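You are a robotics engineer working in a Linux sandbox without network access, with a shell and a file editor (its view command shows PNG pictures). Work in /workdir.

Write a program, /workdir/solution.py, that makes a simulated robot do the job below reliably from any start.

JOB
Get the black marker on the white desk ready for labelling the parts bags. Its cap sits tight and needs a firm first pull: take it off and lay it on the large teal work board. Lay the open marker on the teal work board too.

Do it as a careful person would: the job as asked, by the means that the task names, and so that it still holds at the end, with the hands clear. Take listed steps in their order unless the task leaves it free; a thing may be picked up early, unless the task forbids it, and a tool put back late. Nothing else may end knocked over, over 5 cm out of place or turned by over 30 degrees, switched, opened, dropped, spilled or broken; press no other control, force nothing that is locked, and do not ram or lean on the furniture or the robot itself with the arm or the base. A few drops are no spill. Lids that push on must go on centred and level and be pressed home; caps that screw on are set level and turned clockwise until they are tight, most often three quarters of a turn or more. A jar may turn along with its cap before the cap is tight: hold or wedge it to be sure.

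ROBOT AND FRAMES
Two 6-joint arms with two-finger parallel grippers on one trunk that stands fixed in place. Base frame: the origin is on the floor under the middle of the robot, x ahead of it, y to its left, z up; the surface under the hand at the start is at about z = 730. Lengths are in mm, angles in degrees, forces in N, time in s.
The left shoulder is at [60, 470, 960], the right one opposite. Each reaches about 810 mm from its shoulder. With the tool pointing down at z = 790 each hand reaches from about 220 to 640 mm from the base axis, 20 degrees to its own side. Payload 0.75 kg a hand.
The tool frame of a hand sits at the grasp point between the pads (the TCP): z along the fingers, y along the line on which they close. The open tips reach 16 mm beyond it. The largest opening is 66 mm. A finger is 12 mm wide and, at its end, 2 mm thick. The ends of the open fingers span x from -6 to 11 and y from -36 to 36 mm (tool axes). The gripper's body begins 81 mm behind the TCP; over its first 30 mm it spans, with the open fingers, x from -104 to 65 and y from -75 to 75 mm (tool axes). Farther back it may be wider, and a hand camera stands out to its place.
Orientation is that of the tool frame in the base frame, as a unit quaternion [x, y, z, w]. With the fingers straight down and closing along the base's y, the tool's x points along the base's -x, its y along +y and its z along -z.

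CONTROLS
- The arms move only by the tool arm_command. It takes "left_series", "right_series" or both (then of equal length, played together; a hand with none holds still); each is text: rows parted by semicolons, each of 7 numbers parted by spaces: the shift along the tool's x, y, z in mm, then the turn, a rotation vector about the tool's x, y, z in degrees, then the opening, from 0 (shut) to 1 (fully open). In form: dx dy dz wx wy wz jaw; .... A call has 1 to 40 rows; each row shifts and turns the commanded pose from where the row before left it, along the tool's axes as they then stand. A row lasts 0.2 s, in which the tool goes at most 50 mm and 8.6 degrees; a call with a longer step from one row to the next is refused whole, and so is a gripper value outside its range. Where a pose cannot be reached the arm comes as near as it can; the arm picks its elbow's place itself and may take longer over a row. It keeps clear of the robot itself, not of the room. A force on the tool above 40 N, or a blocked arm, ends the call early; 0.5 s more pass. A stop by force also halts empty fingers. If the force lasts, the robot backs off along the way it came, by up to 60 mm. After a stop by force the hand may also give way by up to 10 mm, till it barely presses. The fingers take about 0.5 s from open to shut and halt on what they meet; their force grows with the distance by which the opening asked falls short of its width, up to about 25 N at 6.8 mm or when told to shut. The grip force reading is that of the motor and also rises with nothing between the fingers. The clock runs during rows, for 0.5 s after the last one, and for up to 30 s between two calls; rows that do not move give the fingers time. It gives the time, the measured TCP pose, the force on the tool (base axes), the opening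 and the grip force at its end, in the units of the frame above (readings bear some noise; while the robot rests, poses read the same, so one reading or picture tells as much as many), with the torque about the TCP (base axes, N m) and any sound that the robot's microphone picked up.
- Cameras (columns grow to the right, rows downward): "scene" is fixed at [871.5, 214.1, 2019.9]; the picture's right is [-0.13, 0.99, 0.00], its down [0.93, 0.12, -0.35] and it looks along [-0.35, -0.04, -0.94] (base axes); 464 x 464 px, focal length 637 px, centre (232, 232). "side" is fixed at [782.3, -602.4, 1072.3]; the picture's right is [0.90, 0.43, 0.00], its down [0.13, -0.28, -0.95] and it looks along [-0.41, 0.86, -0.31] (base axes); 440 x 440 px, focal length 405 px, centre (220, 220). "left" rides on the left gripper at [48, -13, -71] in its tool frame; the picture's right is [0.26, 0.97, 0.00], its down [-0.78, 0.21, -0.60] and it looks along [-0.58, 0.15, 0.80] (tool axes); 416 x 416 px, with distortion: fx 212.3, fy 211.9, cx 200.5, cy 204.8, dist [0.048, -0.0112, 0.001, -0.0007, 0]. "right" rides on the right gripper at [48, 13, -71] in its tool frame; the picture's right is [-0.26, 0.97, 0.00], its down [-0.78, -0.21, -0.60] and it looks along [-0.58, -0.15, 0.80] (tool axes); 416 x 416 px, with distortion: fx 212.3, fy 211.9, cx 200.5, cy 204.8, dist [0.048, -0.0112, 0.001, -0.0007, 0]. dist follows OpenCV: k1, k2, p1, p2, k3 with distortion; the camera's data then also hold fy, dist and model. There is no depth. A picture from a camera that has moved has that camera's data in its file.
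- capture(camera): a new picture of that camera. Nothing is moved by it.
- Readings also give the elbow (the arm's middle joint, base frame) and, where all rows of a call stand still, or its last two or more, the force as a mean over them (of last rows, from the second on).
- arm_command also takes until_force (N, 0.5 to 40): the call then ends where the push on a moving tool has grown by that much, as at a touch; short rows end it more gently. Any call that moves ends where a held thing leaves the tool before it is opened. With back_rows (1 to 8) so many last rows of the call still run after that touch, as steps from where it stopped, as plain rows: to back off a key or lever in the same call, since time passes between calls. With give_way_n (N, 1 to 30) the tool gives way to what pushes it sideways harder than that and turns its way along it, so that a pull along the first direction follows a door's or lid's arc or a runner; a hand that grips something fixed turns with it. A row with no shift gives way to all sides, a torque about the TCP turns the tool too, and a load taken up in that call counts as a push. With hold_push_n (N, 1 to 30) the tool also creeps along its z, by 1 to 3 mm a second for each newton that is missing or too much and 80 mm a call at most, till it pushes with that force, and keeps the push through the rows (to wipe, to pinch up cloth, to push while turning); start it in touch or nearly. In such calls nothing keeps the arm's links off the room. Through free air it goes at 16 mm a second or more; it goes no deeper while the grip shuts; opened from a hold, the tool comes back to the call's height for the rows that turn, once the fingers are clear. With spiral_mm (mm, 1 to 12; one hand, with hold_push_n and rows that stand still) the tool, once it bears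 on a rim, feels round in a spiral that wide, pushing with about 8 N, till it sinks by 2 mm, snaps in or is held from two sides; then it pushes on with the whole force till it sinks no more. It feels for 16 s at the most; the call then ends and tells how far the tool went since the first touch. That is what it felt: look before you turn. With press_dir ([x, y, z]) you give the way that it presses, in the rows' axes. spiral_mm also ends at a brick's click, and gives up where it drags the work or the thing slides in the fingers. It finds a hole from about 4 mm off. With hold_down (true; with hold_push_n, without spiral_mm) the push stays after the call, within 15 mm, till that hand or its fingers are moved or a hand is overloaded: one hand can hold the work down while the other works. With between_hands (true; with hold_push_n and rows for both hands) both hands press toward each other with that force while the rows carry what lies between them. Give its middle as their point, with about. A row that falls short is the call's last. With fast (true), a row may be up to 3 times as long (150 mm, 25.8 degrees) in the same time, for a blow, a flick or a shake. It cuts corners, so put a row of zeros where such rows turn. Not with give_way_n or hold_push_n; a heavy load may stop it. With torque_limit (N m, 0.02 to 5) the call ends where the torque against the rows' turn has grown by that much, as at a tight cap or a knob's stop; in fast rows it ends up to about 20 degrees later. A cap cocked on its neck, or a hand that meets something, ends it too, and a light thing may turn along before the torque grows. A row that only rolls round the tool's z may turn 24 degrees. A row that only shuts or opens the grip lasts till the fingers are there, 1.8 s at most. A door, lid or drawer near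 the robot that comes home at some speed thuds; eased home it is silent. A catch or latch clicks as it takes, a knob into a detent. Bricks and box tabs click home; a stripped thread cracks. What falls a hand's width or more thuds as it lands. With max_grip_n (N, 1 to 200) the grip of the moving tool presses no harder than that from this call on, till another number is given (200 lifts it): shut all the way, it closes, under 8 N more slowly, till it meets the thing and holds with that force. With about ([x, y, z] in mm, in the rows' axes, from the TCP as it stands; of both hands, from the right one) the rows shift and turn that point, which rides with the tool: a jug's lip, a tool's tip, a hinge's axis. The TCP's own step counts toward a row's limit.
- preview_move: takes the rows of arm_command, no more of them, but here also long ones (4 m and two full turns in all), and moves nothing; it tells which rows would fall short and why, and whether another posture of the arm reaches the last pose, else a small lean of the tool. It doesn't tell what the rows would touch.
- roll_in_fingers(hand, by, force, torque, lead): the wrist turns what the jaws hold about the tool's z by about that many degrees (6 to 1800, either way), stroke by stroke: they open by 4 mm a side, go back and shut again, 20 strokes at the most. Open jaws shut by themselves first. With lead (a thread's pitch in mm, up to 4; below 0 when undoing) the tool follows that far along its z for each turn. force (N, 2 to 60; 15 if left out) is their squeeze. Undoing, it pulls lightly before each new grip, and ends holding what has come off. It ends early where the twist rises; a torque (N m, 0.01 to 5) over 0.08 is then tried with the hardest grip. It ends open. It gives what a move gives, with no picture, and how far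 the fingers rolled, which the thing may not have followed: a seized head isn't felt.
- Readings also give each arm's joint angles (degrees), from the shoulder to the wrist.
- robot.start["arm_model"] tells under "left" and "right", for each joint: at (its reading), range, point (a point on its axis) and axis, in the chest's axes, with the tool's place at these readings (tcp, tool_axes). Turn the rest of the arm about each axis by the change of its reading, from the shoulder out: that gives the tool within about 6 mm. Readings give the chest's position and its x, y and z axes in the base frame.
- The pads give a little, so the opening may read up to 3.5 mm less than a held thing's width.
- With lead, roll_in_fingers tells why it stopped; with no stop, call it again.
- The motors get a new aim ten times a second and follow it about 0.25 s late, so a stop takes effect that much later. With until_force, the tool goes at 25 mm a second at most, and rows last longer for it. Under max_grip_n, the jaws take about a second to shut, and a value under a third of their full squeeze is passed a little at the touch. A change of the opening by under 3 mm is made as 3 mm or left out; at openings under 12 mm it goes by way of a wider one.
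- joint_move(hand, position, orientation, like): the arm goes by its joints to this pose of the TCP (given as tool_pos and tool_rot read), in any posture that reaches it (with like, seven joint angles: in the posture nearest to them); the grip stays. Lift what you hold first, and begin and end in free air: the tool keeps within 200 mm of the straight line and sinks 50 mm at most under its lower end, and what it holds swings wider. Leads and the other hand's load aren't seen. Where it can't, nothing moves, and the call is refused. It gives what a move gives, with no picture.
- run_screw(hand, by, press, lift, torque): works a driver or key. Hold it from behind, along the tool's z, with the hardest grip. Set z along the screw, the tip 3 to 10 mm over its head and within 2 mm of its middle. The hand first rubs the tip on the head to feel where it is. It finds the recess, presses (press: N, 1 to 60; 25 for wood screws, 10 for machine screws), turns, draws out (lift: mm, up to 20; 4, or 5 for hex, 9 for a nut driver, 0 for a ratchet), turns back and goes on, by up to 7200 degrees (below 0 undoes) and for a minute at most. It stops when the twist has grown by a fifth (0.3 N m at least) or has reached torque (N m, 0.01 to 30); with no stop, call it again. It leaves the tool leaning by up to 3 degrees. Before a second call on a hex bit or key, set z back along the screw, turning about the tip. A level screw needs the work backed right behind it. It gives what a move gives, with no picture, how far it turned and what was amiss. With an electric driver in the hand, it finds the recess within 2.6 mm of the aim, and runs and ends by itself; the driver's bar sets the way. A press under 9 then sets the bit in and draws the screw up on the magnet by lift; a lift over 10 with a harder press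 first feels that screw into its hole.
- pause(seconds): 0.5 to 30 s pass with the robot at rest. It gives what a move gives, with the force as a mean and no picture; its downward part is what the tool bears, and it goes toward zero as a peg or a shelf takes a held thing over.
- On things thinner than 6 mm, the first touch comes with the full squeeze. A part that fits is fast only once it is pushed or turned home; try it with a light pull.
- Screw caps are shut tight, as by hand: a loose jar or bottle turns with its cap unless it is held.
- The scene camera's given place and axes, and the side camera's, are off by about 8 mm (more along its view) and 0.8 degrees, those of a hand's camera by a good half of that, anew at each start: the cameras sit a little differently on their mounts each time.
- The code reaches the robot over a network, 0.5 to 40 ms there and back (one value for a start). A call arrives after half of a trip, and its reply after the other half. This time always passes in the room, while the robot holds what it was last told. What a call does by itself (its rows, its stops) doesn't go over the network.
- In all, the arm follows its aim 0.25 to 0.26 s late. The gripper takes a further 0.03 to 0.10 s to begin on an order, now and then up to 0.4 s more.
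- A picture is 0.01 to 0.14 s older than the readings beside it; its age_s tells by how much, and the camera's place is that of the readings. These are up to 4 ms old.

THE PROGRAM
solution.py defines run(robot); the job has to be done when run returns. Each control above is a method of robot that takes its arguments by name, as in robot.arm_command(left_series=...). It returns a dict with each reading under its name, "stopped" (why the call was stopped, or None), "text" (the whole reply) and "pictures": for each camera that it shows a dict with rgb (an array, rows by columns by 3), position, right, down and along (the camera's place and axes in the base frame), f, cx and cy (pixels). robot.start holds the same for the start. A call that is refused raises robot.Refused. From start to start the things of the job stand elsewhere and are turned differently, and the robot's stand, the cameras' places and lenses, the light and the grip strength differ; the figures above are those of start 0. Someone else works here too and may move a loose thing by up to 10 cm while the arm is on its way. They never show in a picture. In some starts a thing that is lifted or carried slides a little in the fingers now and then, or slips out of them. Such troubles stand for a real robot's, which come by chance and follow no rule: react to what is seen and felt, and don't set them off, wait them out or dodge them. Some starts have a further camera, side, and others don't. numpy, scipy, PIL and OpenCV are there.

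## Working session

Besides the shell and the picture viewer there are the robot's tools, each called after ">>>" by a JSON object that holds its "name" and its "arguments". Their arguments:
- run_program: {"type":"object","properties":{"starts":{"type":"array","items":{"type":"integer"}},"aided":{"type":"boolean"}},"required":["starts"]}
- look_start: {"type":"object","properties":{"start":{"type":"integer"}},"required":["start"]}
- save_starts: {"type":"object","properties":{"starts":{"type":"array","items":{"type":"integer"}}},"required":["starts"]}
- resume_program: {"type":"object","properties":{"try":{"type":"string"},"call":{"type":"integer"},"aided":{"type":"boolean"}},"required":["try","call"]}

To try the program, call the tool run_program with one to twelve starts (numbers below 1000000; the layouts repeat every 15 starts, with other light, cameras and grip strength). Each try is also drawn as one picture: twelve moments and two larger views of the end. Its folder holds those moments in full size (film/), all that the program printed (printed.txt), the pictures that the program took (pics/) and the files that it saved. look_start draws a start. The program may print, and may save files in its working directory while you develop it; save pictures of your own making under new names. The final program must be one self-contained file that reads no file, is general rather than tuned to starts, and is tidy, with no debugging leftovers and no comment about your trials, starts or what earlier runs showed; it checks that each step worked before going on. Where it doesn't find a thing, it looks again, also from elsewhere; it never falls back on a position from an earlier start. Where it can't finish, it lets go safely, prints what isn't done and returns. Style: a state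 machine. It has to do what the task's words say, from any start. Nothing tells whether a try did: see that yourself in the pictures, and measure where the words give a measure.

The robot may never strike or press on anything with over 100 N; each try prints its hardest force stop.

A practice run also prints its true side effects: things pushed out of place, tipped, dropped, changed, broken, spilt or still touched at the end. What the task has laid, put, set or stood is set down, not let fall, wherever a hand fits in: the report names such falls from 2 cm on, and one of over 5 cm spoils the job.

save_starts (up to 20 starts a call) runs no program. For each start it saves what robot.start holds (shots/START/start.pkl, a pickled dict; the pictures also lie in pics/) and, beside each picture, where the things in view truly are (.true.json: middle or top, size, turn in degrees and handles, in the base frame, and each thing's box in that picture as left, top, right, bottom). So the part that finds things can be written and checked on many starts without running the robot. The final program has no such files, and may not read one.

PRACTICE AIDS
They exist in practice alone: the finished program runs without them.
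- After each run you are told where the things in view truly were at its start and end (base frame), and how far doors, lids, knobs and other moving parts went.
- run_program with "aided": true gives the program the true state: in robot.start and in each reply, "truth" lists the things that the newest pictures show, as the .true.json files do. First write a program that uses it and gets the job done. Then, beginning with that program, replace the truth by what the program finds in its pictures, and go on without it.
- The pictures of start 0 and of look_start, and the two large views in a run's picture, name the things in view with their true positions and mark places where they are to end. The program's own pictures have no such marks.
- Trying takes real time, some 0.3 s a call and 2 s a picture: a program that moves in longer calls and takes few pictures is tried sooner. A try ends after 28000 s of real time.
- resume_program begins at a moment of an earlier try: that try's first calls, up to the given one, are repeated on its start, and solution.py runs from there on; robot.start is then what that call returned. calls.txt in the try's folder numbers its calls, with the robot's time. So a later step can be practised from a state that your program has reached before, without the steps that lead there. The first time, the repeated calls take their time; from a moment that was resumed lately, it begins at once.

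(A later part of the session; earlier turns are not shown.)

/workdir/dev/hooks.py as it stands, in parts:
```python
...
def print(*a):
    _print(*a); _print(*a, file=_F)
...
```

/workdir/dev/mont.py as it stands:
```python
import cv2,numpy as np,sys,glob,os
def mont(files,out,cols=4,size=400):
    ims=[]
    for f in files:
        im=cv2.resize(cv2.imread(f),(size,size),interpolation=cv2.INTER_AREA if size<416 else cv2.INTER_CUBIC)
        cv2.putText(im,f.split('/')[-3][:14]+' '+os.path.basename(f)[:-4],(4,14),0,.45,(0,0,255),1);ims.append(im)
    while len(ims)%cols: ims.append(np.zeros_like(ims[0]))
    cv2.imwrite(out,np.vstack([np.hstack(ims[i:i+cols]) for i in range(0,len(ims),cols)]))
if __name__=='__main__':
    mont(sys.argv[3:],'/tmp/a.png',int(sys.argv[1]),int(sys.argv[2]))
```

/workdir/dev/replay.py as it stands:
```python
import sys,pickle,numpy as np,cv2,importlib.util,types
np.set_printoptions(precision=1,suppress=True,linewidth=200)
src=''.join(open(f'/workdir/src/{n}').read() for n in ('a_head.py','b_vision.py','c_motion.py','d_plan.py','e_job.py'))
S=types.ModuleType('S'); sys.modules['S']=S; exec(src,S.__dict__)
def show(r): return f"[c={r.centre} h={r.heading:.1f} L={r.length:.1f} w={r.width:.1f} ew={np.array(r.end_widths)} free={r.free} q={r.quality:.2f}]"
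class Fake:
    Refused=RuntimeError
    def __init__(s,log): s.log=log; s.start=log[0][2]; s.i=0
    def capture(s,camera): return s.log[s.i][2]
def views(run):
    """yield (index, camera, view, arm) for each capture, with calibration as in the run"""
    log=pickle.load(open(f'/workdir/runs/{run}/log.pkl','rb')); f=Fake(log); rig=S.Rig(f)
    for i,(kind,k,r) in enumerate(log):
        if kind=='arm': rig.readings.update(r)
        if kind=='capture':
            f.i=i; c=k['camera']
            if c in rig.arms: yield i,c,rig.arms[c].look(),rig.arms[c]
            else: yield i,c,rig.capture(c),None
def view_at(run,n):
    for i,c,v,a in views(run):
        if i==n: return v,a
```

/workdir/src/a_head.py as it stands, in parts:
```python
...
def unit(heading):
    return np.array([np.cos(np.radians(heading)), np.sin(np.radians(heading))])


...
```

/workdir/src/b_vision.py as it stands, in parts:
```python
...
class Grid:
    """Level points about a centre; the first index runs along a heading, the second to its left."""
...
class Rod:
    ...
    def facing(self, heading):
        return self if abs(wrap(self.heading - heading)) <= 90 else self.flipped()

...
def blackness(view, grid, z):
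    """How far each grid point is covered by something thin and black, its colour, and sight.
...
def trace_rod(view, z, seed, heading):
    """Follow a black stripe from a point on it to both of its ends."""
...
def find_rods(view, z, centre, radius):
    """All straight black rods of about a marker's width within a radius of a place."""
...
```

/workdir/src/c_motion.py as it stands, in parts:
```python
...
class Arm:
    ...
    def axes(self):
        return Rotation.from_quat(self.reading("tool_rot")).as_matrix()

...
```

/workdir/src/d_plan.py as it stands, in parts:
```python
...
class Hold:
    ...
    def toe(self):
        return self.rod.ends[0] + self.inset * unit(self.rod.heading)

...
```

View /workdir/runs/012_start32/film.png

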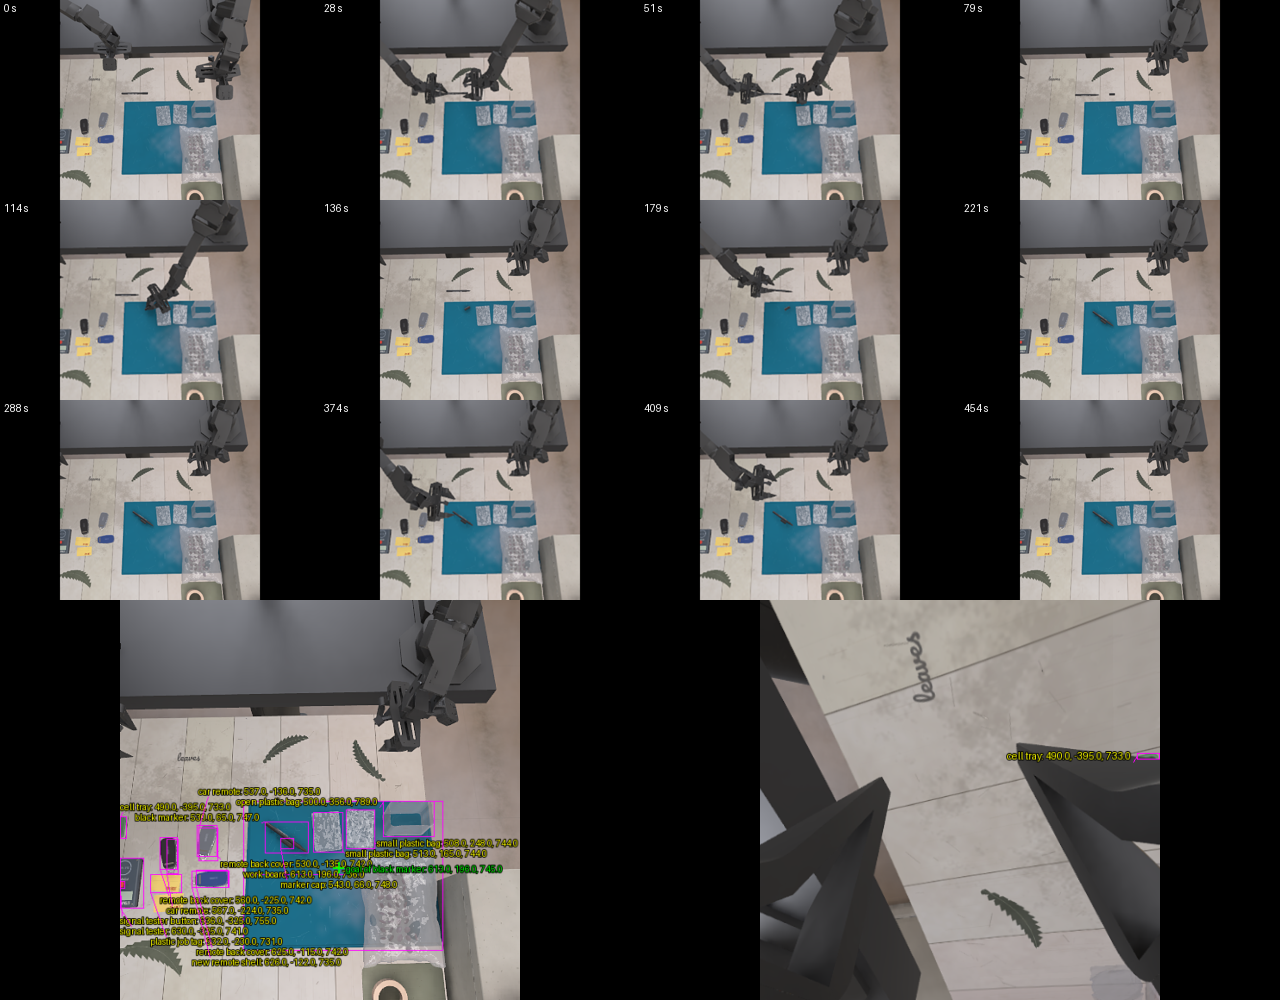

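```bash
cd /workdir && awk 'NR>=1' runs/012_start32/trace.txt | grep -n -v '^    #[0-9]* [lr] ' | sed -n 1,110p | cut -c1-230
```

```text
1:SURVEY
4:    # 3 capture scene log 3
5:    > find_thing Shape(name='marker', length=137.0, flare=1.15) [c=[399.6  24. ] h=89.3 L=136.5 w=9.2 ew=[ 9.  11.3] free=(True, True) q=1.00] share=0.00 misfit=0.15 (0.9s)
6:INSPECT
8:    # 5 capture right log 5
9:    > camera_offset (array([ 2.5,  1.5, -0.5]), 0.8996209159833795) (0.1s)
10:    > find_thing Shape(name='marker', length=137.0, flare=1.15) [c=[389.3  21. ] h=90.8 L=136.0 w=9.7 ew=[ 9.6 11. ] free=(True, True) q=1.00] share=0.00 misfit=0.07 (0.1s)
11:    > align ('right', array([-12.,  -2.])) (0.0s)
12:GRIP_BARREL
15:    # 8 capture right log 8
16:    > aim [c=[386.9  21.3] h=91.0 L=137.0 w=9.9 ew=[ 9.8 10.9] free=(True, True) q=0.99] want=[387.6 -21.2] miss=[-3.3 -1.8] (0.1s)
30:    # 22 capture right log 22
31:    > aim [c=[386.2   8.8] h=91.2 L=110.0 w=9.8 ew=[ 9.9 10.4] free=(True, False) q=0.96] want=[386.8 -20.2] miss=[-0.5  0.5] (0.1s)
33:GRIP_CAP
35:    # 25 capture left log 25
36:    > camera_offset (array([-1.2,  0.2,  0.2]), 0.8201644363160986) (0.2s)
37:    > aim [c=[387.9  18.4] h=-93.6 L=135.0 w=9.8 ew=[11.2 20.5] free=(True, True) q=0.80] want=[391.2  70.8] miss=[ 4.2 -9.1] (0.3s)
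42:    # 30 capture left log 30
43:    > camera_offset (array([-1. ,  0.2, -0.5]), 0.8548930470568076) (0.2s)
44:    > aim [c=[384.4  19.1] h=-93.9 L=130.5 w=10.0 ew=[11.2 19.5] free=(True, False) q=0.84] want=[387.8  69.3] miss=[-4.7 -0.9] (0.3s)
58:    # 44 capture left log 44
59:    > aim [c=[383.8  37.3] h=-94.0 L=91.5 w=10.2 ew=[11.6  9.6] free=(True, False) q=0.95] want=[385.9  68. ] miss=[-0.9 -2.3] (0.1s)
61:PULL
96:LAY_CAP
97:    # 63 capture scene log 63
98:    > align ('right', array([-16.,   0.])) (0.2s)
99:    > best_spot ('right', 35.0, Spot(toe=array([480.,  28.]), heading=51.81966438543374, merit=26.84766116995224)) (0.1s)
100:    > align ('left', array([-16., -10.])) (0.2s)
101:    > best_spot ('left', 35.0, Spot(toe=array([462.,  84.]), heading=-70.0050530279085, merit=14.51487268921652)) (0.1s)
103:Setback: the marker left the right hand
104:RECOVER
126:SURVEY
129:    # 88 capture scene log 88
130:    > find_thing Shape(name='marker', length=125.0, flare=0.6) [c=[407.3 -15.9] h=88.9 L=123.5 w=9.5 ew=[10.5  6.1] free=(True, True) q=0.97] share=0.00 misfit=0.35 (0.9s)
131:    > find_thing Shape(name='cap', length=30.0, flare=1.0) [c=[406.4 113.8] h=89.9 L=29.0 w=11.4 ew=[11.4 11.4] free=(True, True) q=1.00] share=0.00 misfit=0.10 (0.4s)
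132:INSPECT
133:    > best_spot ('left', 35.0, Spot(toe=array([490.,  16.]), heading=-55.1406054959575, merit=25.551640278897352)) (0.1s)
134:    > best_spot ('left', 20.0, Spot(toe=array([490.,  88.]), heading=49.8593945040425, merit=27.771448672710857)) (0.1s)
135:    > best_spot ('left', 20.0, Spot(toe=array([490.,  88.]), heading=-55.1406054959575, merit=26.780232658423742)) (0.1s)
137:    # 90 capture left log 90
138:    > find_thing Shape(name='cap', length=30.0, flare=1.0) [c=[397.4 108.3] h=86.7 L=30.0 w=10.9 ew=[11.  10.9] free=(True, True) q=1.00] share=0.00 misfit=0.01 (0.2s)
139:    > align ('left', array([-8., -6.])) (0.0s)
140:MOVE_THING
144:    # 94 capture left log 94
145:    > aim [c=[393.8 105.3] h=-93.5 L=30.0 w=11.2 ew=[11.2 11.2] free=(True, True) q=1.00] want=[393.8 105.3] miss=[-3.7 -1.9] (0.1s)
160:    # 109 capture left log 109
161:    > aim [c=[392.  104.1] h=-93.5 L=30.5 w=11.4 ew=[11.4 11.2] free=(True, True) q=0.98] want=[392.1 104.3] miss=[-3.2 -1.2] (0.1s)
163:    > align ('left', array([-14.,  -8.])) (0.1s)
164:    > best_spot ('left', 35.0, Spot(toe=array([470.,  80.]), heading=-63.78902319819153, merit=21.636915791000387)) (0.2s)
176:    # 122 capture left log 122
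177:    > align ('left', array([-14.,  -4.])) (0.1s)
194:    # 139 capture left log 139
195:    > find_thing Shape(name='cap', length=30.0, flare=1.0) [c=[475.6  81.9] h=116.5 L=31.0 w=12.5 ew=[12.5 12.4] free=(True, True) q=0.98] share=1.00 misfit=0.12 (0.1s)
196:SURVEY
198:    # 141 capture scene log 141
199:    > find_thing Shape(name='marker', length=125.0, flare=0.6) [c=[407.4 -15.9] h=89.0 L=124.0 w=9.5 ew=[10.6  6. ] free=(True, True) q=0.96] share=0.00 misfit=0.34 (0.9s)
200:    > find_thing Shape(name='cap', length=30.0, flare=1.0) [c=[483.4  89.3] h=120.2 L=30.0 w=13.5 ew=[13.3 13.1] free=(True, True) q=0.98] share=1.00 misfit=0.10 (0.4s)
201:INSPECT
202:    > best_spot ('left', 35.0, Spot(toe=array([556.,  64.]), heading=-41.037617645384145, merit=9.553800227635374)) (0.5s)
203:    > best_spot ('left', 20.0, Spot(toe=array([550.,  64.]), heading=-46.037617645384145, merit=8.281366635285412)) (0.2s)
204:    > best_spot ('right', 35.0, Spot(toe=array([496.,  28.]), heading=53.96238235461587, merit=27.00511265975406)) (0.1s)
205:    > best_spot ('right', 20.0, Spot(toe=array([490.,  22.]), heading=58.96238235461587, merit=23.45924949525052)) (0.1s)
207:    # 143 capture right log 143
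208:    > find_thing Shape(name='marker', length=125.0, flare=0.6) [c=[397.  -19.7] h=90.8 L=124.0 w=9.5 ew=[9.6 5.1] free=(True, True) q=0.96] share=0.00 misfit=0.26 (0.3s)
209:    > align ('right', array([-12.,  -4.])) (0.0s)
210:MOVE_THING
213:    # 146 capture right log 146
214:Setback: the marker is not where it was
215:RECOVER
217:SURVEY
220:    # 150 capture scene log 150
221:    > find_thing Shape(name='marker', length=125.0, flare=0.6) [c=[386.3  43.1] h=89.4 L=126.0 w=8.9 ew=[9.2 5.5] free=(True, True) q=0.95] share=0.00 misfit=0.20 (0.9s)
222:    > find_thing Shape(name='cap', length=30.0, flare=1.0) [c=[483.4  89.1] h=120.3 L=30.0 w=13.5 ew=[13.3 13.1] free=(True, True) q=0.98] share=1.00 misfit=0.09 (0.3s)
223:INSPECT
224:    > best_spot ('left', 35.0, Spot(toe=array([550.,  70.]), heading=-45.56339158115914, merit=8.884707394996777)) (0.5s)
225:    > best_spot ('left', 20.0, Spot(toe=array([550.,  70.]), heading=-45.56339158115914, merit=8.884707394996777)) (0.2s)
226:    > best_spot ('right', 35.0, Spot(toe=array([496.,  28.]), heading=54.43660841884086, merit=27.23301804382307)) (0.1s)
227:    > best_spot ('right', 20.0, Spot(toe=array([490.,  22.]), heading=59.43660841884086, merit=23.64152161993908)) (0.1s)
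229:    # 152 capture right log 152
230:    > find_thing Shape(name='marker', length=125.0, flare=0.6) [c=[376.2  39.1] h=91.1 L=124.0 w=9.6 ew=[9.7 5.2] free=(True, True) q=0.96] share=0.00 misfit=0.26 (0.2s)
231:    > align ('right', array([-12.,   0.])) (0.0s)
232:MOVE_THING
235:    # 155 capture right log 155
236:    > aim [c=[374.   39.6] h=91.3 L=123.5 w=9.6 ew=[9.8 5.2] free=(True, True) q=0.96] want=[374.8   3.8] miss=[-1.1 -1.4] (0.1s)
252:    # 171 capture right log 171
253:    > aim [c=[372.9  31.8] h=91.4 L=108.0 w=9.8 ew=[9.9 9.2] free=(True, False) q=0.96] want=[373.6   3.8] miss=[-1.3  2. ] (0.1s)
255:    > align ('right', array([-16.,  10.])) (0.1s)
256:    > best_spot ('right', 35.0, Spot(toe=array([504.,  32.]), heading=50.984195956744415, merit=26.4309863940861)) (0.1s)
259:Setback: the marker left the right hand
260:RECOVER
269:SURVEY
271:    # 184 capture scene log 184
272:    > find_thing Shape(name='marker', length=125.0, flare=0.6) [c=[385.8  55.4] h=83.9 L=126.5 w=9.7 ew=[9.9 5.2] free=(True, True) q=0.95] share=0.00 misfit=0.30 (1.1s)
273:    > find_thing Shape(name='cap', length=30.0, flare=1.0) [c=[483.4  89.3] h=120.1 L=30.0 w=13.5 ew=[13.2 13.1] free=(True, True) q=1.00] share=1.00 misfit=0.07 (0.4s)
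274:INSPECT
275:    > best_spot ('left', 35.0, Spot(toe=array([556.,  64.]), heading=-41.14000687195603, merit=8.34288131688174)) (0.5s)
276:    > best_spot ('left', 20.0, Spot(toe=array([550.,  70.]), heading=-46.14000687195603, merit=7.928782582963478)) (0.3s)
277:    > best_spot ('right', 35.0, Spot(toe=array([496.,  28.]), heading=53.85999312804398, merit=27.36231060719027)) (0.1s)
278:    > best_spot ('right', 20.0, Spot(toe=array([496.,  22.]), heading=53.85999312804398, merit=25.37276150306476)) (0.1s)
280:    # 186 capture right log 186
281:    > find_thing Shape(name='marker', length=125.0, flare=0.6) [c=[375.6  52.5] h=85.6 L=124.0 w=9.7 ew=[9.8 5.3] free=(True, True) q=0.96] share=0.00 misfit=0.25 (0.3s)
282:    > align ('right', array([-14.,   2.])) (0.0s)
283:MOVE_THING
287:    # 190 capture right log 190
288:    > aim [c=[372.8  52.2] h=85.8 L=124.0 w=9.8 ew=[9.8 5.2] free=(True, True) q=0.96] want=[370.1  16.3] miss=[-2.  -1.5] (0.1s)
303:    # 205 capture right log 205
304:    > aim [c=[371.4  46.5] h=85.8 L=111.0 w=9.8 ew=[9.9 8.4] free=(True, False) q=0.96] want=[369.3  17.1] miss=[-1.3  0. ] (0.1s)
306:    > align ('right', array([-18.,   8.])) (0.1s)
307:    > best_spot ('right', 35.0, Spot(toe=array([502.,  36.]), heading=55.16891940294971, merit=26.806763394073958)) (0.1s)
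324:    # 223 capture right log 223
```

```bash
cd /workdir && sed -n '95,125p;254,260p;302,350p' runs/012_start32/trace.txt | cut -c1-200; python3 dev/mont.py 4 416 runs/012_start32/pics/{209_scene,231_right,251_right,271_right}.png
```

```text
    #62 r t=53.9 d=[ 0.1 -4.   0. ] toe=[393.9 -53.3 738.6] h=91.8 ln=36.7 rl=1.5 F=[ 11.2  10.6 -11.8] w=9.8 g=0.1 
LAY_CAP
    # 63 capture scene log 63
    > align ('right', array([-16.,   0.])) (0.2s)
    > best_spot ('right', 35.0, Spot(toe=array([480.,  28.]), heading=51.81966438543374, merit=26.84766116995224)) (0.1s)
    > align ('left', array([-16., -10.])) (0.2s)
    > best_spot ('left', 35.0, Spot(toe=array([462.,  84.]), heading=-70.0050530279085, merit=14.51487268921652)) (0.1s)
    #64 l t=55.6 d=[ 7.1 -4.9 19.7] toe=[395.7 102.8 742.2] h=-95.0 ln=36.7 rl=-2.3 F=[ 3.1 -2.3 -0.7] w=10.1 g=29.2 stopped in row 1 (right hand): the held thing left the tool; the commanded pose is 
Setback: the marker left the right hand
RECOVER
    #65 l t=56.3 d=[-1.   0.7 -3. ] toe=[395.5 103.  742. ] h=-95.0 ln=36.6 rl=-2.2 F=[-2.6  2.   2.6] w=10.1 g=29.6 
    #66 l t=57.1 d=[-1.   0.7 -3. ] toe=[395.4 103.3 741.8] h=-94.8 ln=36.5 rl=-2.1 F=[-2.1  2.6  4.9] w=10.1 g=29.0 
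    #67 l t=58.0 d=[-1.   0.7 -3. ] toe=[394.9 103.8 739.6] h=-94.8 ln=36.5 rl=-2.0 F=[-0.6  0.6  4.1] w=10.1 g=28.9 
    #68 l t=58.7 d=[-1.1  0.8 -3. ] toe=[393.6 104.4 736. ] h=-94.5 ln=36.2 rl=-1.8 F=[0.4 0.1 4.4] w=10.1 g=28.8 
    #69 l t=59.4 d=[-1.1  0.8 -3. ] toe=[392.3 105.8 732.5] h=-94.4 ln=35.9 rl=-1.4 F=[-2.4  2.1  5.2] w=10.1 g=29.3 
    #70 l t=60.1 d=[-1.1  0.8 -3. ] toe=[390.7 107.1 729.3] h=-94.1 ln=35.6 rl=-1.0 F=[-5.3  3.7  4.7] w=10.1 g=29.0 
    #71 l t=60.8 d=[-1.1  0.8 -3. ] toe=[390.5 106.8 728.6] h=-94.0 ln=35.7 rl=-0.9 F=[-4.8  3.4  9.2] w=10.1 g=28.5 
    #72 l t=61.5 d=[-1.1  0.8 -3. ] toe=[390.7 106.5 728.6] h=-93.8 ln=35.9 rl=-0.9 F=[0.7 2.9 9.2] w=10.1 g=29.3 
    #73 l t=62.2 d=[-1.1  0.8 -3. ] toe=[390.7 106.5 728.6] h=-93.1 ln=35.9 rl=-0.5 F=[-2.7  2.2 12. ] w=10.1 g=29.0 
    #74 l t=63.1 d=[ 4.6 -3.3 12.1] toe=[390.7 106.6 728.5] h=-93.4 ln=35.8 rl=-0.5 F=[-5.7  2.6  1.8] w=10.1 g=28.7 
    #75 l t=63.8 d=[ 1.5 -1.   4. ] toe=[391.6 106.3 729.3] h=-93.8 ln=36.0 rl=-0.9 F=[ 7.7 -4.  -2.7] w=10.1 g=28.7 
    #76 l t=65.0 d=[0. 0. 0.] toe=[390.9 107.1 728.5] h=-93.6 ln=35.7 rl=-0.7 F=[ 3.7 -2.4 -3.5] w=17.2 g=0.1 
    #77 l t=66.1 d=[0. 0. 0.] toe=[390.9 106.3 728.9] h=-94.1 ln=35.8 rl=-1.0 F=[ 5.9 -4.4 -3. ] w=32.4 g=0.0 
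    #78 r t=67.2 d=[0. 0. 0.] toe=[393.8 -53.4 738.9] h=92.0 ln=36.7 rl=1.6 F=[1.  1.8 0.5] w=5.9 g=0.0 
    #79 r t=68.5 d=[0. 0. 0.] toe=[393.8 -53.3 738.9] h=92.0 ln=36.7 rl=1.6 F=[ 1.1  1.  -0.4] w=32.0 g=0.0 
    #80 l t=69.5 d=[ 7.4 -5.3 19.8] toe=[394.3 104.7 738.2] h=-94.2 ln=36.0 rl=-1.6 F=[ 1.6 -0.7 -6.6] w=32.4 g=0.0 
    #81 l t=70.6 d=[-0.3  0.3 29. ] toe=[397.3 102.2 769.3] h=-94.7 ln=36.6 rl=-2.3 F=[ 9.7 -7.5 -9.3] w=32.4 g=0.0 
    #82 l t=71.7 d=[ 0.9 -0.2 70.7] toe=[394.6 103.2 837.1] h=-94.1 ln=36.5 rl=-1.6 F=[-1.6  1.4 -8.5] w=65.9 g=0.0 
    #83 r t=72.6 d=[ 6.1  5.3 19.7] toe=[394.4 -53.1 742.4] h=92.3 ln=36.8 rl=1.8 F=[ 0.6  0.8 -7.9] w=32.0 g=0.1 
    #84 r t=73.7 d=[-0.2 -0.2 25.4] toe=[397.6 -50.3 770.6] h=92.6 ln=37.3 rl=2.3 F=[  7.9   9.6 -10.5] w=32.0 g=0.0 
    #85 r t=74.8 d=[ 0.6  0.7 69.4] toe=[396.1 -52.9 838. ] h=91.9 ln=36.7 rl=1.8 F=[-1.7 -0.3 -8.6] w=65.9 g=0.1 
    #172 r t=156.4 d=[0. 0. 0.] toe=[375.1   2.1 729.8] h=91.0 ln=35.2 rl=-0.1 F=[1.4 1.6 0.2] w=8.6 g=29.2 
    > align ('right', array([-16.,  10.])) (0.1s)
    > best_spot ('right', 35.0, Spot(toe=array([504.,  32.]), heading=50.984195956744415, merit=26.4309863940861)) (0.1s)
    #173 r t=157.7 d=[ 5.1  5.5 19.9] toe=[378.6   5.8 742.3] h=91.5 ln=36.2 rl=0.7 F=[ 3.1  4.5 -8.3] w=8.6 g=28.3 
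    #174 r t=159.4 d=[-0.3 -0.2 19.5] toe=[381.    8.  764.6] h=92.2 ln=36.7 rl=1.5 F=[-0.6 -1.   0.4] w=0.0 g=22.7 stopped in row 2 (right hand): the held thing left the tool; the commanded pose is n
Setback: the marker left the right hand
RECOVER
    #204 r t=188.1 d=[1.  1.2 4. ] toe=[370.6  17.1 730.1] h=85.1 ln=35.6 rl=-0.0 F=[-7.  -7.7  0.8] w=32.0 g=0.1 
    # 205 capture right log 205
    > aim [c=[371.4  46.5] h=85.8 L=111.0 w=9.8 ew=[9.9 8.4] free=(True, False) q=0.96] want=[369.3  17.1] miss=[-1.3  0. ] (0.1s)
    #206 r t=189.2 d=[0. 0. 0.] toe=[371.2  17.5 730.4] h=85.2 ln=35.5 rl=0.1 F=[-0.9 -3.   0.6] w=8.6 g=29.1 
    > align ('right', array([-18.,   8.])) (0.1s)
    > best_spot ('right', 35.0, Spot(toe=array([502.,  36.]), heading=55.16891940294971, merit=26.806763394073958)) (0.1s)
    #207 r t=190.4 d=[ 4.8  5.7 19.8] toe=[372.3  19.5 735.5] h=85.5 ln=36.2 rl=0.4 F=[ 2.5  4.8 -9.9] w=8.6 g=28.9 
    #208 r t=191.5 d=[-0.2 -0.2 26.9] toe=[375.   22.4 765.9] h=85.8 ln=36.7 rl=0.8 F=[ 10.5  11.9 -11.5] w=8.6 g=29.0 
    #209 r t=192.2 d=[-0.8 -1.  -4. ] toe=[373.8  21.7 764.9] h=85.9 ln=36.8 rl=0.7 F=[11.2 12.9 -7.8] w=8.6 g=29.2 
    #210 r t=192.9 d=[-0.8 -1.  -3.9] toe=[372.6  20.6 763.9] h=85.6 ln=36.4 rl=0.4 F=[ 1.8  2.2 -5.6] w=8.6 g=29.2 
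    #211 r t=193.6 d=[-0.8 -1.  -4. ] toe=[372.5  20.7 764.1] h=85.7 ln=36.4 rl=0.5 F=[-1.6 -1.4 -2.7] w=8.6 g=29.2 
    #212 r t=194.3 d=[-0.8 -0.9 -4. ] toe=[372.8  21.6 764.9] h=85.8 ln=36.8 rl=0.6 F=[ 4.9  6.2 -1. ] w=8.6 g=28.9 
    #213 r t=195.1 d=[-0.8 -1.  -3.9] toe=[372.5  20.6 764. ] h=85.7 ln=36.4 rl=0.4 F=[-2.6 -4.1  1.3] w=8.6 g=28.9 
    #214 r t=195.8 d=[-0.8 -1.  -4. ] toe=[372.5  21.3 765. ] h=86.0 ln=36.7 rl=0.5 F=[0.2 0.4 5. ] w=8.6 g=28.4 
    #215 r t=196.5 d=[-0.8 -1.  -3.9] toe=[372.2  20.  762.1] h=85.3 ln=36.3 rl=0.3 F=[-2.2 -3.2  4.8] w=8.6 g=29.6 
    #216 r t=197.4 d=[19.2  1.8 -0.2] toe=[386.5  21.1 757.8] h=81.4 ln=38.3 rl=-0.4 F=[-9.3 -9.5  7. ] w=8.6 g=29.1 
    #217 r t=198.3 d=[19.   2.   4.6] toe=[406.4  24.7 762.5] h=76.8 ln=39.2 rl=0.0 F=[-11.2 -11.3   5.6] w=9.8 g=0.3 
    #218 r t=199.2 d=[19.3  2.4 -0.1] toe=[426.8  27.6 762.8] h=72.4 ln=38.9 rl=-0.1 F=[-10.9 -11.6   7.1] w=8.6 g=29.0 
    #219 r t=200.1 d=[19.2  2.5 -0.4] toe=[447.   30.1 762.6] h=68.1 ln=39.0 rl=0.0 F=[-12.6 -11.5   6.7] w=8.6 g=29.1 
    #220 r t=201.0 d=[19.2  2.8 -0.3] toe=[466.2  32.9 761.5] h=63.6 ln=39.1 rl=-0.1 F=[-13.4 -13.5   6. ] w=8.6 g=28.5 
    #221 r t=201.9 d=[19.2  3.4  1.1] toe=[487.1  37.9 763.4] h=59.8 ln=39.3 rl=0.4 F=[-15.2 -14.4   5.6] w=8.6 g=28.7 
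    #222 r t=202.8 d=[18.8  2.6 -1.2] toe=[506.2  41.6 762.6] h=55.1 ln=38.7 rl=-0.2 F=[-17.3 -17.    4.4] w=8.6 g=29.0 
    # 223 capture right log 223
    > align ('right', array([-16.,   0.])) (0.1s)
    #224 r t=203.9 d=[-0.6 -0.6 -3. ] toe=[506.6  41.6 760.3] h=54.9 ln=38.7 rl=-0.2 F=[-17.9 -16.1   6.3] w=8.6 g=29.4 
    #225 r t=204.6 d=[-0.6 -0.6 -3. ] toe=[506.5  42.  759.9] h=54.9 ln=38.7 rl=-0.4 F=[-10.5 -10.9   6.2] w=8.6 g=28.4 
    #226 r t=205.3 d=[-0.6 -0.6 -3. ] toe=[505.9  41.3 757. ] h=55.0 ln=38.5 rl=-0.4 F=[ -9.9 -10.4   6.9] w=8.6 g=29.3 
    #227 r t=206.0 d=[-0.6 -0.6 -3. ] toe=[505.8  41.2 755.3] h=55.0 ln=38.4 rl=-0.3 F=[-3.2 -1.8  4.7] w=8.6 g=28.9 
    #228 r t=206.7 d=[-0.6 -0.7 -2.9] toe=[503.8  39.3 749.4] h=55.1 ln=37.7 rl=-0.4 F=[-15.4 -16.9   7.1] w=8.6 g=29.4 
    #229 r t=207.4 d=[-0.6 -0.6 -3. ] toe=[503.8  39.5 748.6] h=55.1 ln=37.6 rl=-0.4 F=[-6.6 -7.   6.1] w=8.6 g=29.0 
    #230 r t=208.1 d=[-0.6 -0.6 -3. ] toe=[504.2  39.5 746.9] h=55.0 ln=37.7 rl=-0.4 F=[0.6 1.1 5.6] w=8.6 g=29.1 
    #231 r t=208.8 d=[-0.6 -0.7 -3. ] toe=[504.   38.7 745.6] h=54.6 ln=37.4 rl=-0.4 F=[-15.6 -16.9   8.3] w=8.6 g=29.2 
    #232 r t=209.5 d=[-0.6 -0.7 -3. ] toe=[504.3  38.9 745.6] h=54.7 ln=37.5 rl=-0.4 F=[-5.  -4.7 10.3] w=8.6 g=29.1 
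    #233 r t=210.4 d=[ 2.5  2.7 12. ] toe=[504.3  38.9 745.6] h=54.4 ln=37.5 rl=-0.6 F=[-7.  -6.   3.2] w=8.6 g=28.6 
    #234 r t=211.2 d=[0.8 0.9 3.9] toe=[504.3  38.9 745.6] h=54.5 ln=37.5 rl=-0.5 F=[-7.9 -8.1  1.5] w=8.6 g=28.6 
    #235 r t=211.9 d=[0.8 0.9 4. ] toe=[505.2  39.2 746. ] h=54.7 ln=37.7 rl=-0.5 F=[10.1 10.4 -1.6] w=8.6 g=28.9 
    #236 r t=213.0 d=[0. 0. 0.] toe=[504.2  37.9 744.8] h=54.8 ln=37.2 rl=-0.4 F=[-12.1 -11.7   1.4] w=15.2 g=0.1 
    #237 r t=214.1 d=[0. 0. 0.] toe=[504.4  37.9 745.1] h=54.8 ln=37.2 rl=-0.3 F=[-4.  -4.3  1.2] w=32.4 g=0.1 
    #238 r t=215.0 d=[ 4.1  4.3 19.7] toe=[505.   39.3 746.5] h=54.7 ln=37.7 rl=-0.5 F=[17.5 18.8 -9. ] w=32.4 g=0.0 
    #239 r t=216.0 d=[ 3.8  4.1 19.8] toe=[508.6  42.9 764.4] h=54.8 ln=39.1 rl=-0.3 F=[ 8.2  8.5 -9.2] w=32.4 g=0.0 
    #240 r t=216.7 d=[-0. -0.  4.] toe=[508.9  44.1 770. ] h=54.9 ln=39.4 rl=-0.3 F=[11.1 10.2 -9.6] w=32.4 g=0.0 
    #241 r t=217.8 d=[-0.4  0.  70. ] toe=[508.4  42.9 839.6] h=55.2 ln=39.6 rl=-0.0 F=[ 8.8  8.5 -6.9] w=65.9 g=0.1 
    # 242 capture right log 242
    > find_thing None (0.1s)
Setback: the marker is not seen where it was laid
RECOVER
SURVEY
    #243 r t=221.5 d=[ -53.5 -325.7   98.9] toe=[ 332.1 -283.4  890.4] h=90.1 ln=16.6 rl=0.8 F=[11.9  7.5 -3.9] w=65.9 g=0.0 
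    # 244 capture scene log 244
```

View /tmp/a.png

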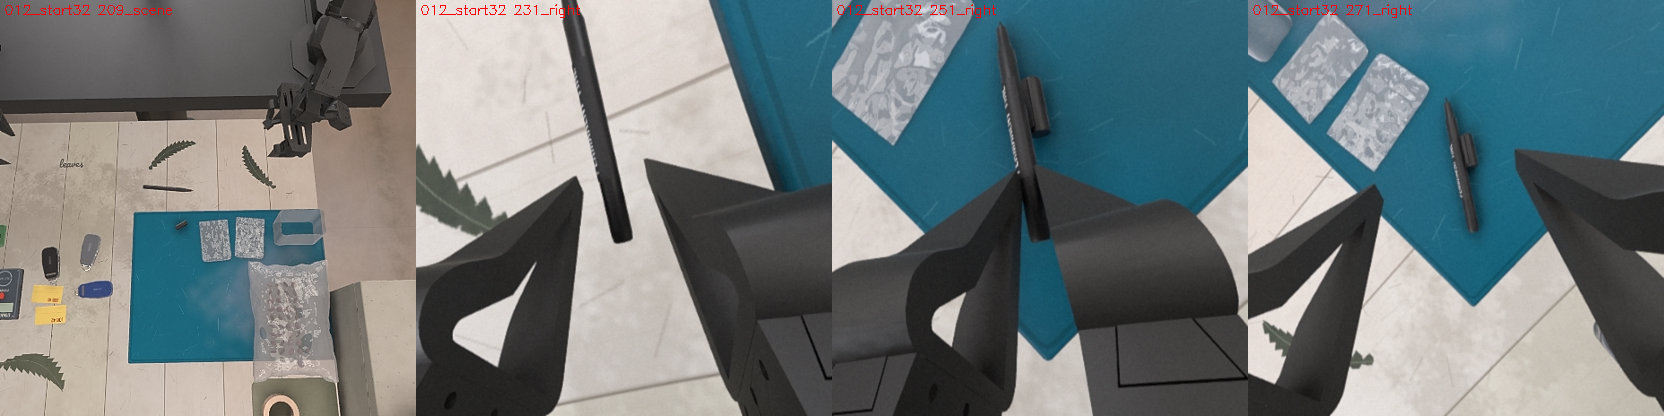

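```bash
cd /workdir && grep -l "" runs/*/trace.txt | while read f; do awk -v f=$f '/ w=(9|10|11|12)\.[0-9] g=[0-9]\.[0-9]/ {print f, $0}' $f | cut -c1-170; done | head -40
cat > dev/droop.py <<'E'
import sys,glob,os
sys.path.insert(0,'/workdir/dev')
from replay import *
for run in sorted(glob.glob('/workdir/runs/01[02]_*')+glob.glob('/workdir/runs/009_*')):
    name=os.path.basename(run)
    for i,c,v,a in views(name):
        if a is None or not 7<a.opening<9.3: continue
        z=a.toe[2]+S.AXIS_HEIGHT
        v.clear[:]=1
        h=a.heading
        rod=S.trace_rod(v,z,a.toe[:2]+55*S.unit(h),h)
        if rod:
            rod=rod.facing(h)
            print(name,i,c,'nose ahead %.1f'%((rod.ends[1]-a.toe[:2])@S.unit(h)),'free',rod.free,'w %.1f'%rod.width,'lean %.1f'%np.degrees(np.arcsin(a.axes[2,0])))
        else: print(name,i,c,None)
E
python3 dev/droop.py
```

```text
runs/008_start10/trace.txt     #49 l t=45.0 d=[ 3.  -2.   7.8] toe=[391.9 121.5 735.9] h=-90.9 ln=36.0 rl=-1.8 F=[ 0.6 -1.2 -9.1] w=12.0 g=0.7 
runs/009_start15/trace.txt     #52 l t=46.2 d=[-0.  0.  4.] toe=[398.5  69.5 742.5] h=-93.4 ln=36.2 rl=-1.6 F=[ 5.7 -5.4 -8.4] w=11.8 g=0.4 
runs/009_start15/trace.txt     #64 l t=55.0 d=[ 6.9 -4.8 20. ] toe=[403.4 102.6 752. ] h=-95.0 ln=37.6 rl=-3.3 F=[ 5.2 -4.2 -9.8] w=10.7 g=0.1 
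runs/012_start26/trace.txt     #63 l t=55.4 d=[-0.  4.  0.] toe=[405.1 103.3 746.7] h=-89.7 ln=36.0 rl=-1.2 F=[ 11.5  -9.6 -10.4] w=10.2 g=0.4 
runs/012_start32/trace.txt     #62 r t=53.9 d=[ 0.1 -4.   0. ] toe=[393.9 -53.3 738.6] h=91.8 ln=36.7 rl=1.5 F=[ 11.2  10.6 -11.8] w=9.8 g=0.1 
runs/012_start32/trace.txt     #217 r t=198.3 d=[19.   2.   4.6] toe=[406.4  24.7 762.5] h=76.8 ln=39.2 rl=0.0 F=[-11.2 -11.3   5.6] w=9.8 g=0.3 
runs/012_start33/trace.txt     #102 r t=89.1 d=[ 5.5  3.6 17.2] toe=[442.2 -99.8 755.4] h=89.1 ln=36.9 rl=2.2 F=[ 3.8  1.5 -8.6] w=9.7 g=0.3 
009_start13 112 right nose ahead 90.5 free (True, False) w 9.6 lean 38.9
009_start14 106 right nose ahead 92.2 free (True, False) w 9.5 lean 39.1
009_start15 113 right nose ahead 80.2 free (True, False) w 10.9 lean 39.2
009_start16 108 right nose ahead 84.0 free (True, False) w 10.4 lean 39.0
009_start17 113 right nose ahead 88.7 free (True, False) w 11.2 lean 39.3
009_start9 109 right nose ahead 83.7 free (True, False) w 9.6 lean 39.2
010_start18 115 right nose ahead 84.5 free (True, False) w 9.9 lean 38.9
010_start19 113 right nose ahead 81.5 free (True, False) w 9.8 lean 39.1
010_start20 117 right nose ahead 80.2 free (False, False) w 8.9 lean 38.6
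010_start21 117 right nose ahead 72.7 free (True, False) w 9.7 lean 39.0
010_start23 125 right nose ahead 88.7 free (True, False) w 9.6 lean 39.1
012_start24 123 right nose ahead 81.7 free (True, False) w 9.4 lean 38.9
012_start25 136 right nose ahead 85.5 free (False, False) w 10.1 lean 38.7
012_start26 116 right nose ahead 87.2 free (True, False) w 9.5 lean 38.9
012_start27 137 right nose ahead 79.0 free (False, False) w 9.4 lean 38.8
012_start28 138 right nose ahead 80.7 free (True, False) w 9.8 lean 39.0
012_start29 131 right nose ahead 89.5 free (True, False) w 9.9 lean 39.2
012_start30 114 right nose ahead 92.2 free (True, False) w 10.7 lean 39.3
012_start31 113 right nose ahead 87.2 free (True, False) w 9.8 lean 38.9
012_start32 223 right nose ahead 74.5 free (True, True) w 9.3 lean 38.7
012_start33 117 right nose ahead 85.7 free (True, False) w 8.9 lean 39.0
012_start34 110 right nose ahead 82.0 free (True, False) w 9.6 lean 39.0
012_start35 110 right nose ahead 75.0 free (True, False) w 9.9 lean 39.0
```

```bash
cd /workdir && cat > /tmp/t.py <<'E'
import sys
sys.path.insert(0,'/workdir/dev')
from replay import *
for i,c,v,a in views('012_start32'):
    if i not in (242,244): continue
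    for z in (735.5,747.5):
        print(i,c,z,[show(r) for r in S.find_rods(v,z,np.array([525,65.]),70)])
    g=S.Grid((525,65),80,40,0.5,54)
    cov,col,seen=S.blackness(v,g,747.5)
    cv2.imwrite(f'/tmp/d{i}.png',np.hstack([np.clip(col[...,::-1]*300,0,255),np.dstack([cov*255]*3)]).astype(np.uint8))
E
python3 /tmp/t.py; python3 dev/mont.py 2 600 /tmp/d242.png /tmp/d244.png
```

```text
242 right 735.5 ['[c=[528.4  69.5] h=55.1 L=132.0 w=11.4 ew=[10.7  7.4] free=(True, True) q=0.71]']
242 right 747.5 ['[c=[527.4  66.6] h=55.1 L=123.5 w=10.8 ew=[10.2  7.2] free=(True, True) q=0.71]']
244 scene 735.5 ['[c=[533.1  66.4] h=53.5 L=126.0 w=11.0 ew=[10.2  7.4] free=(True, True) q=0.71]']
244 scene 747.5 ['[c=[535.6  67.5] h=53.5 L=124.0 w=10.8 ew=[10.1  7.3] free=(True, True) q=0.71]']
```

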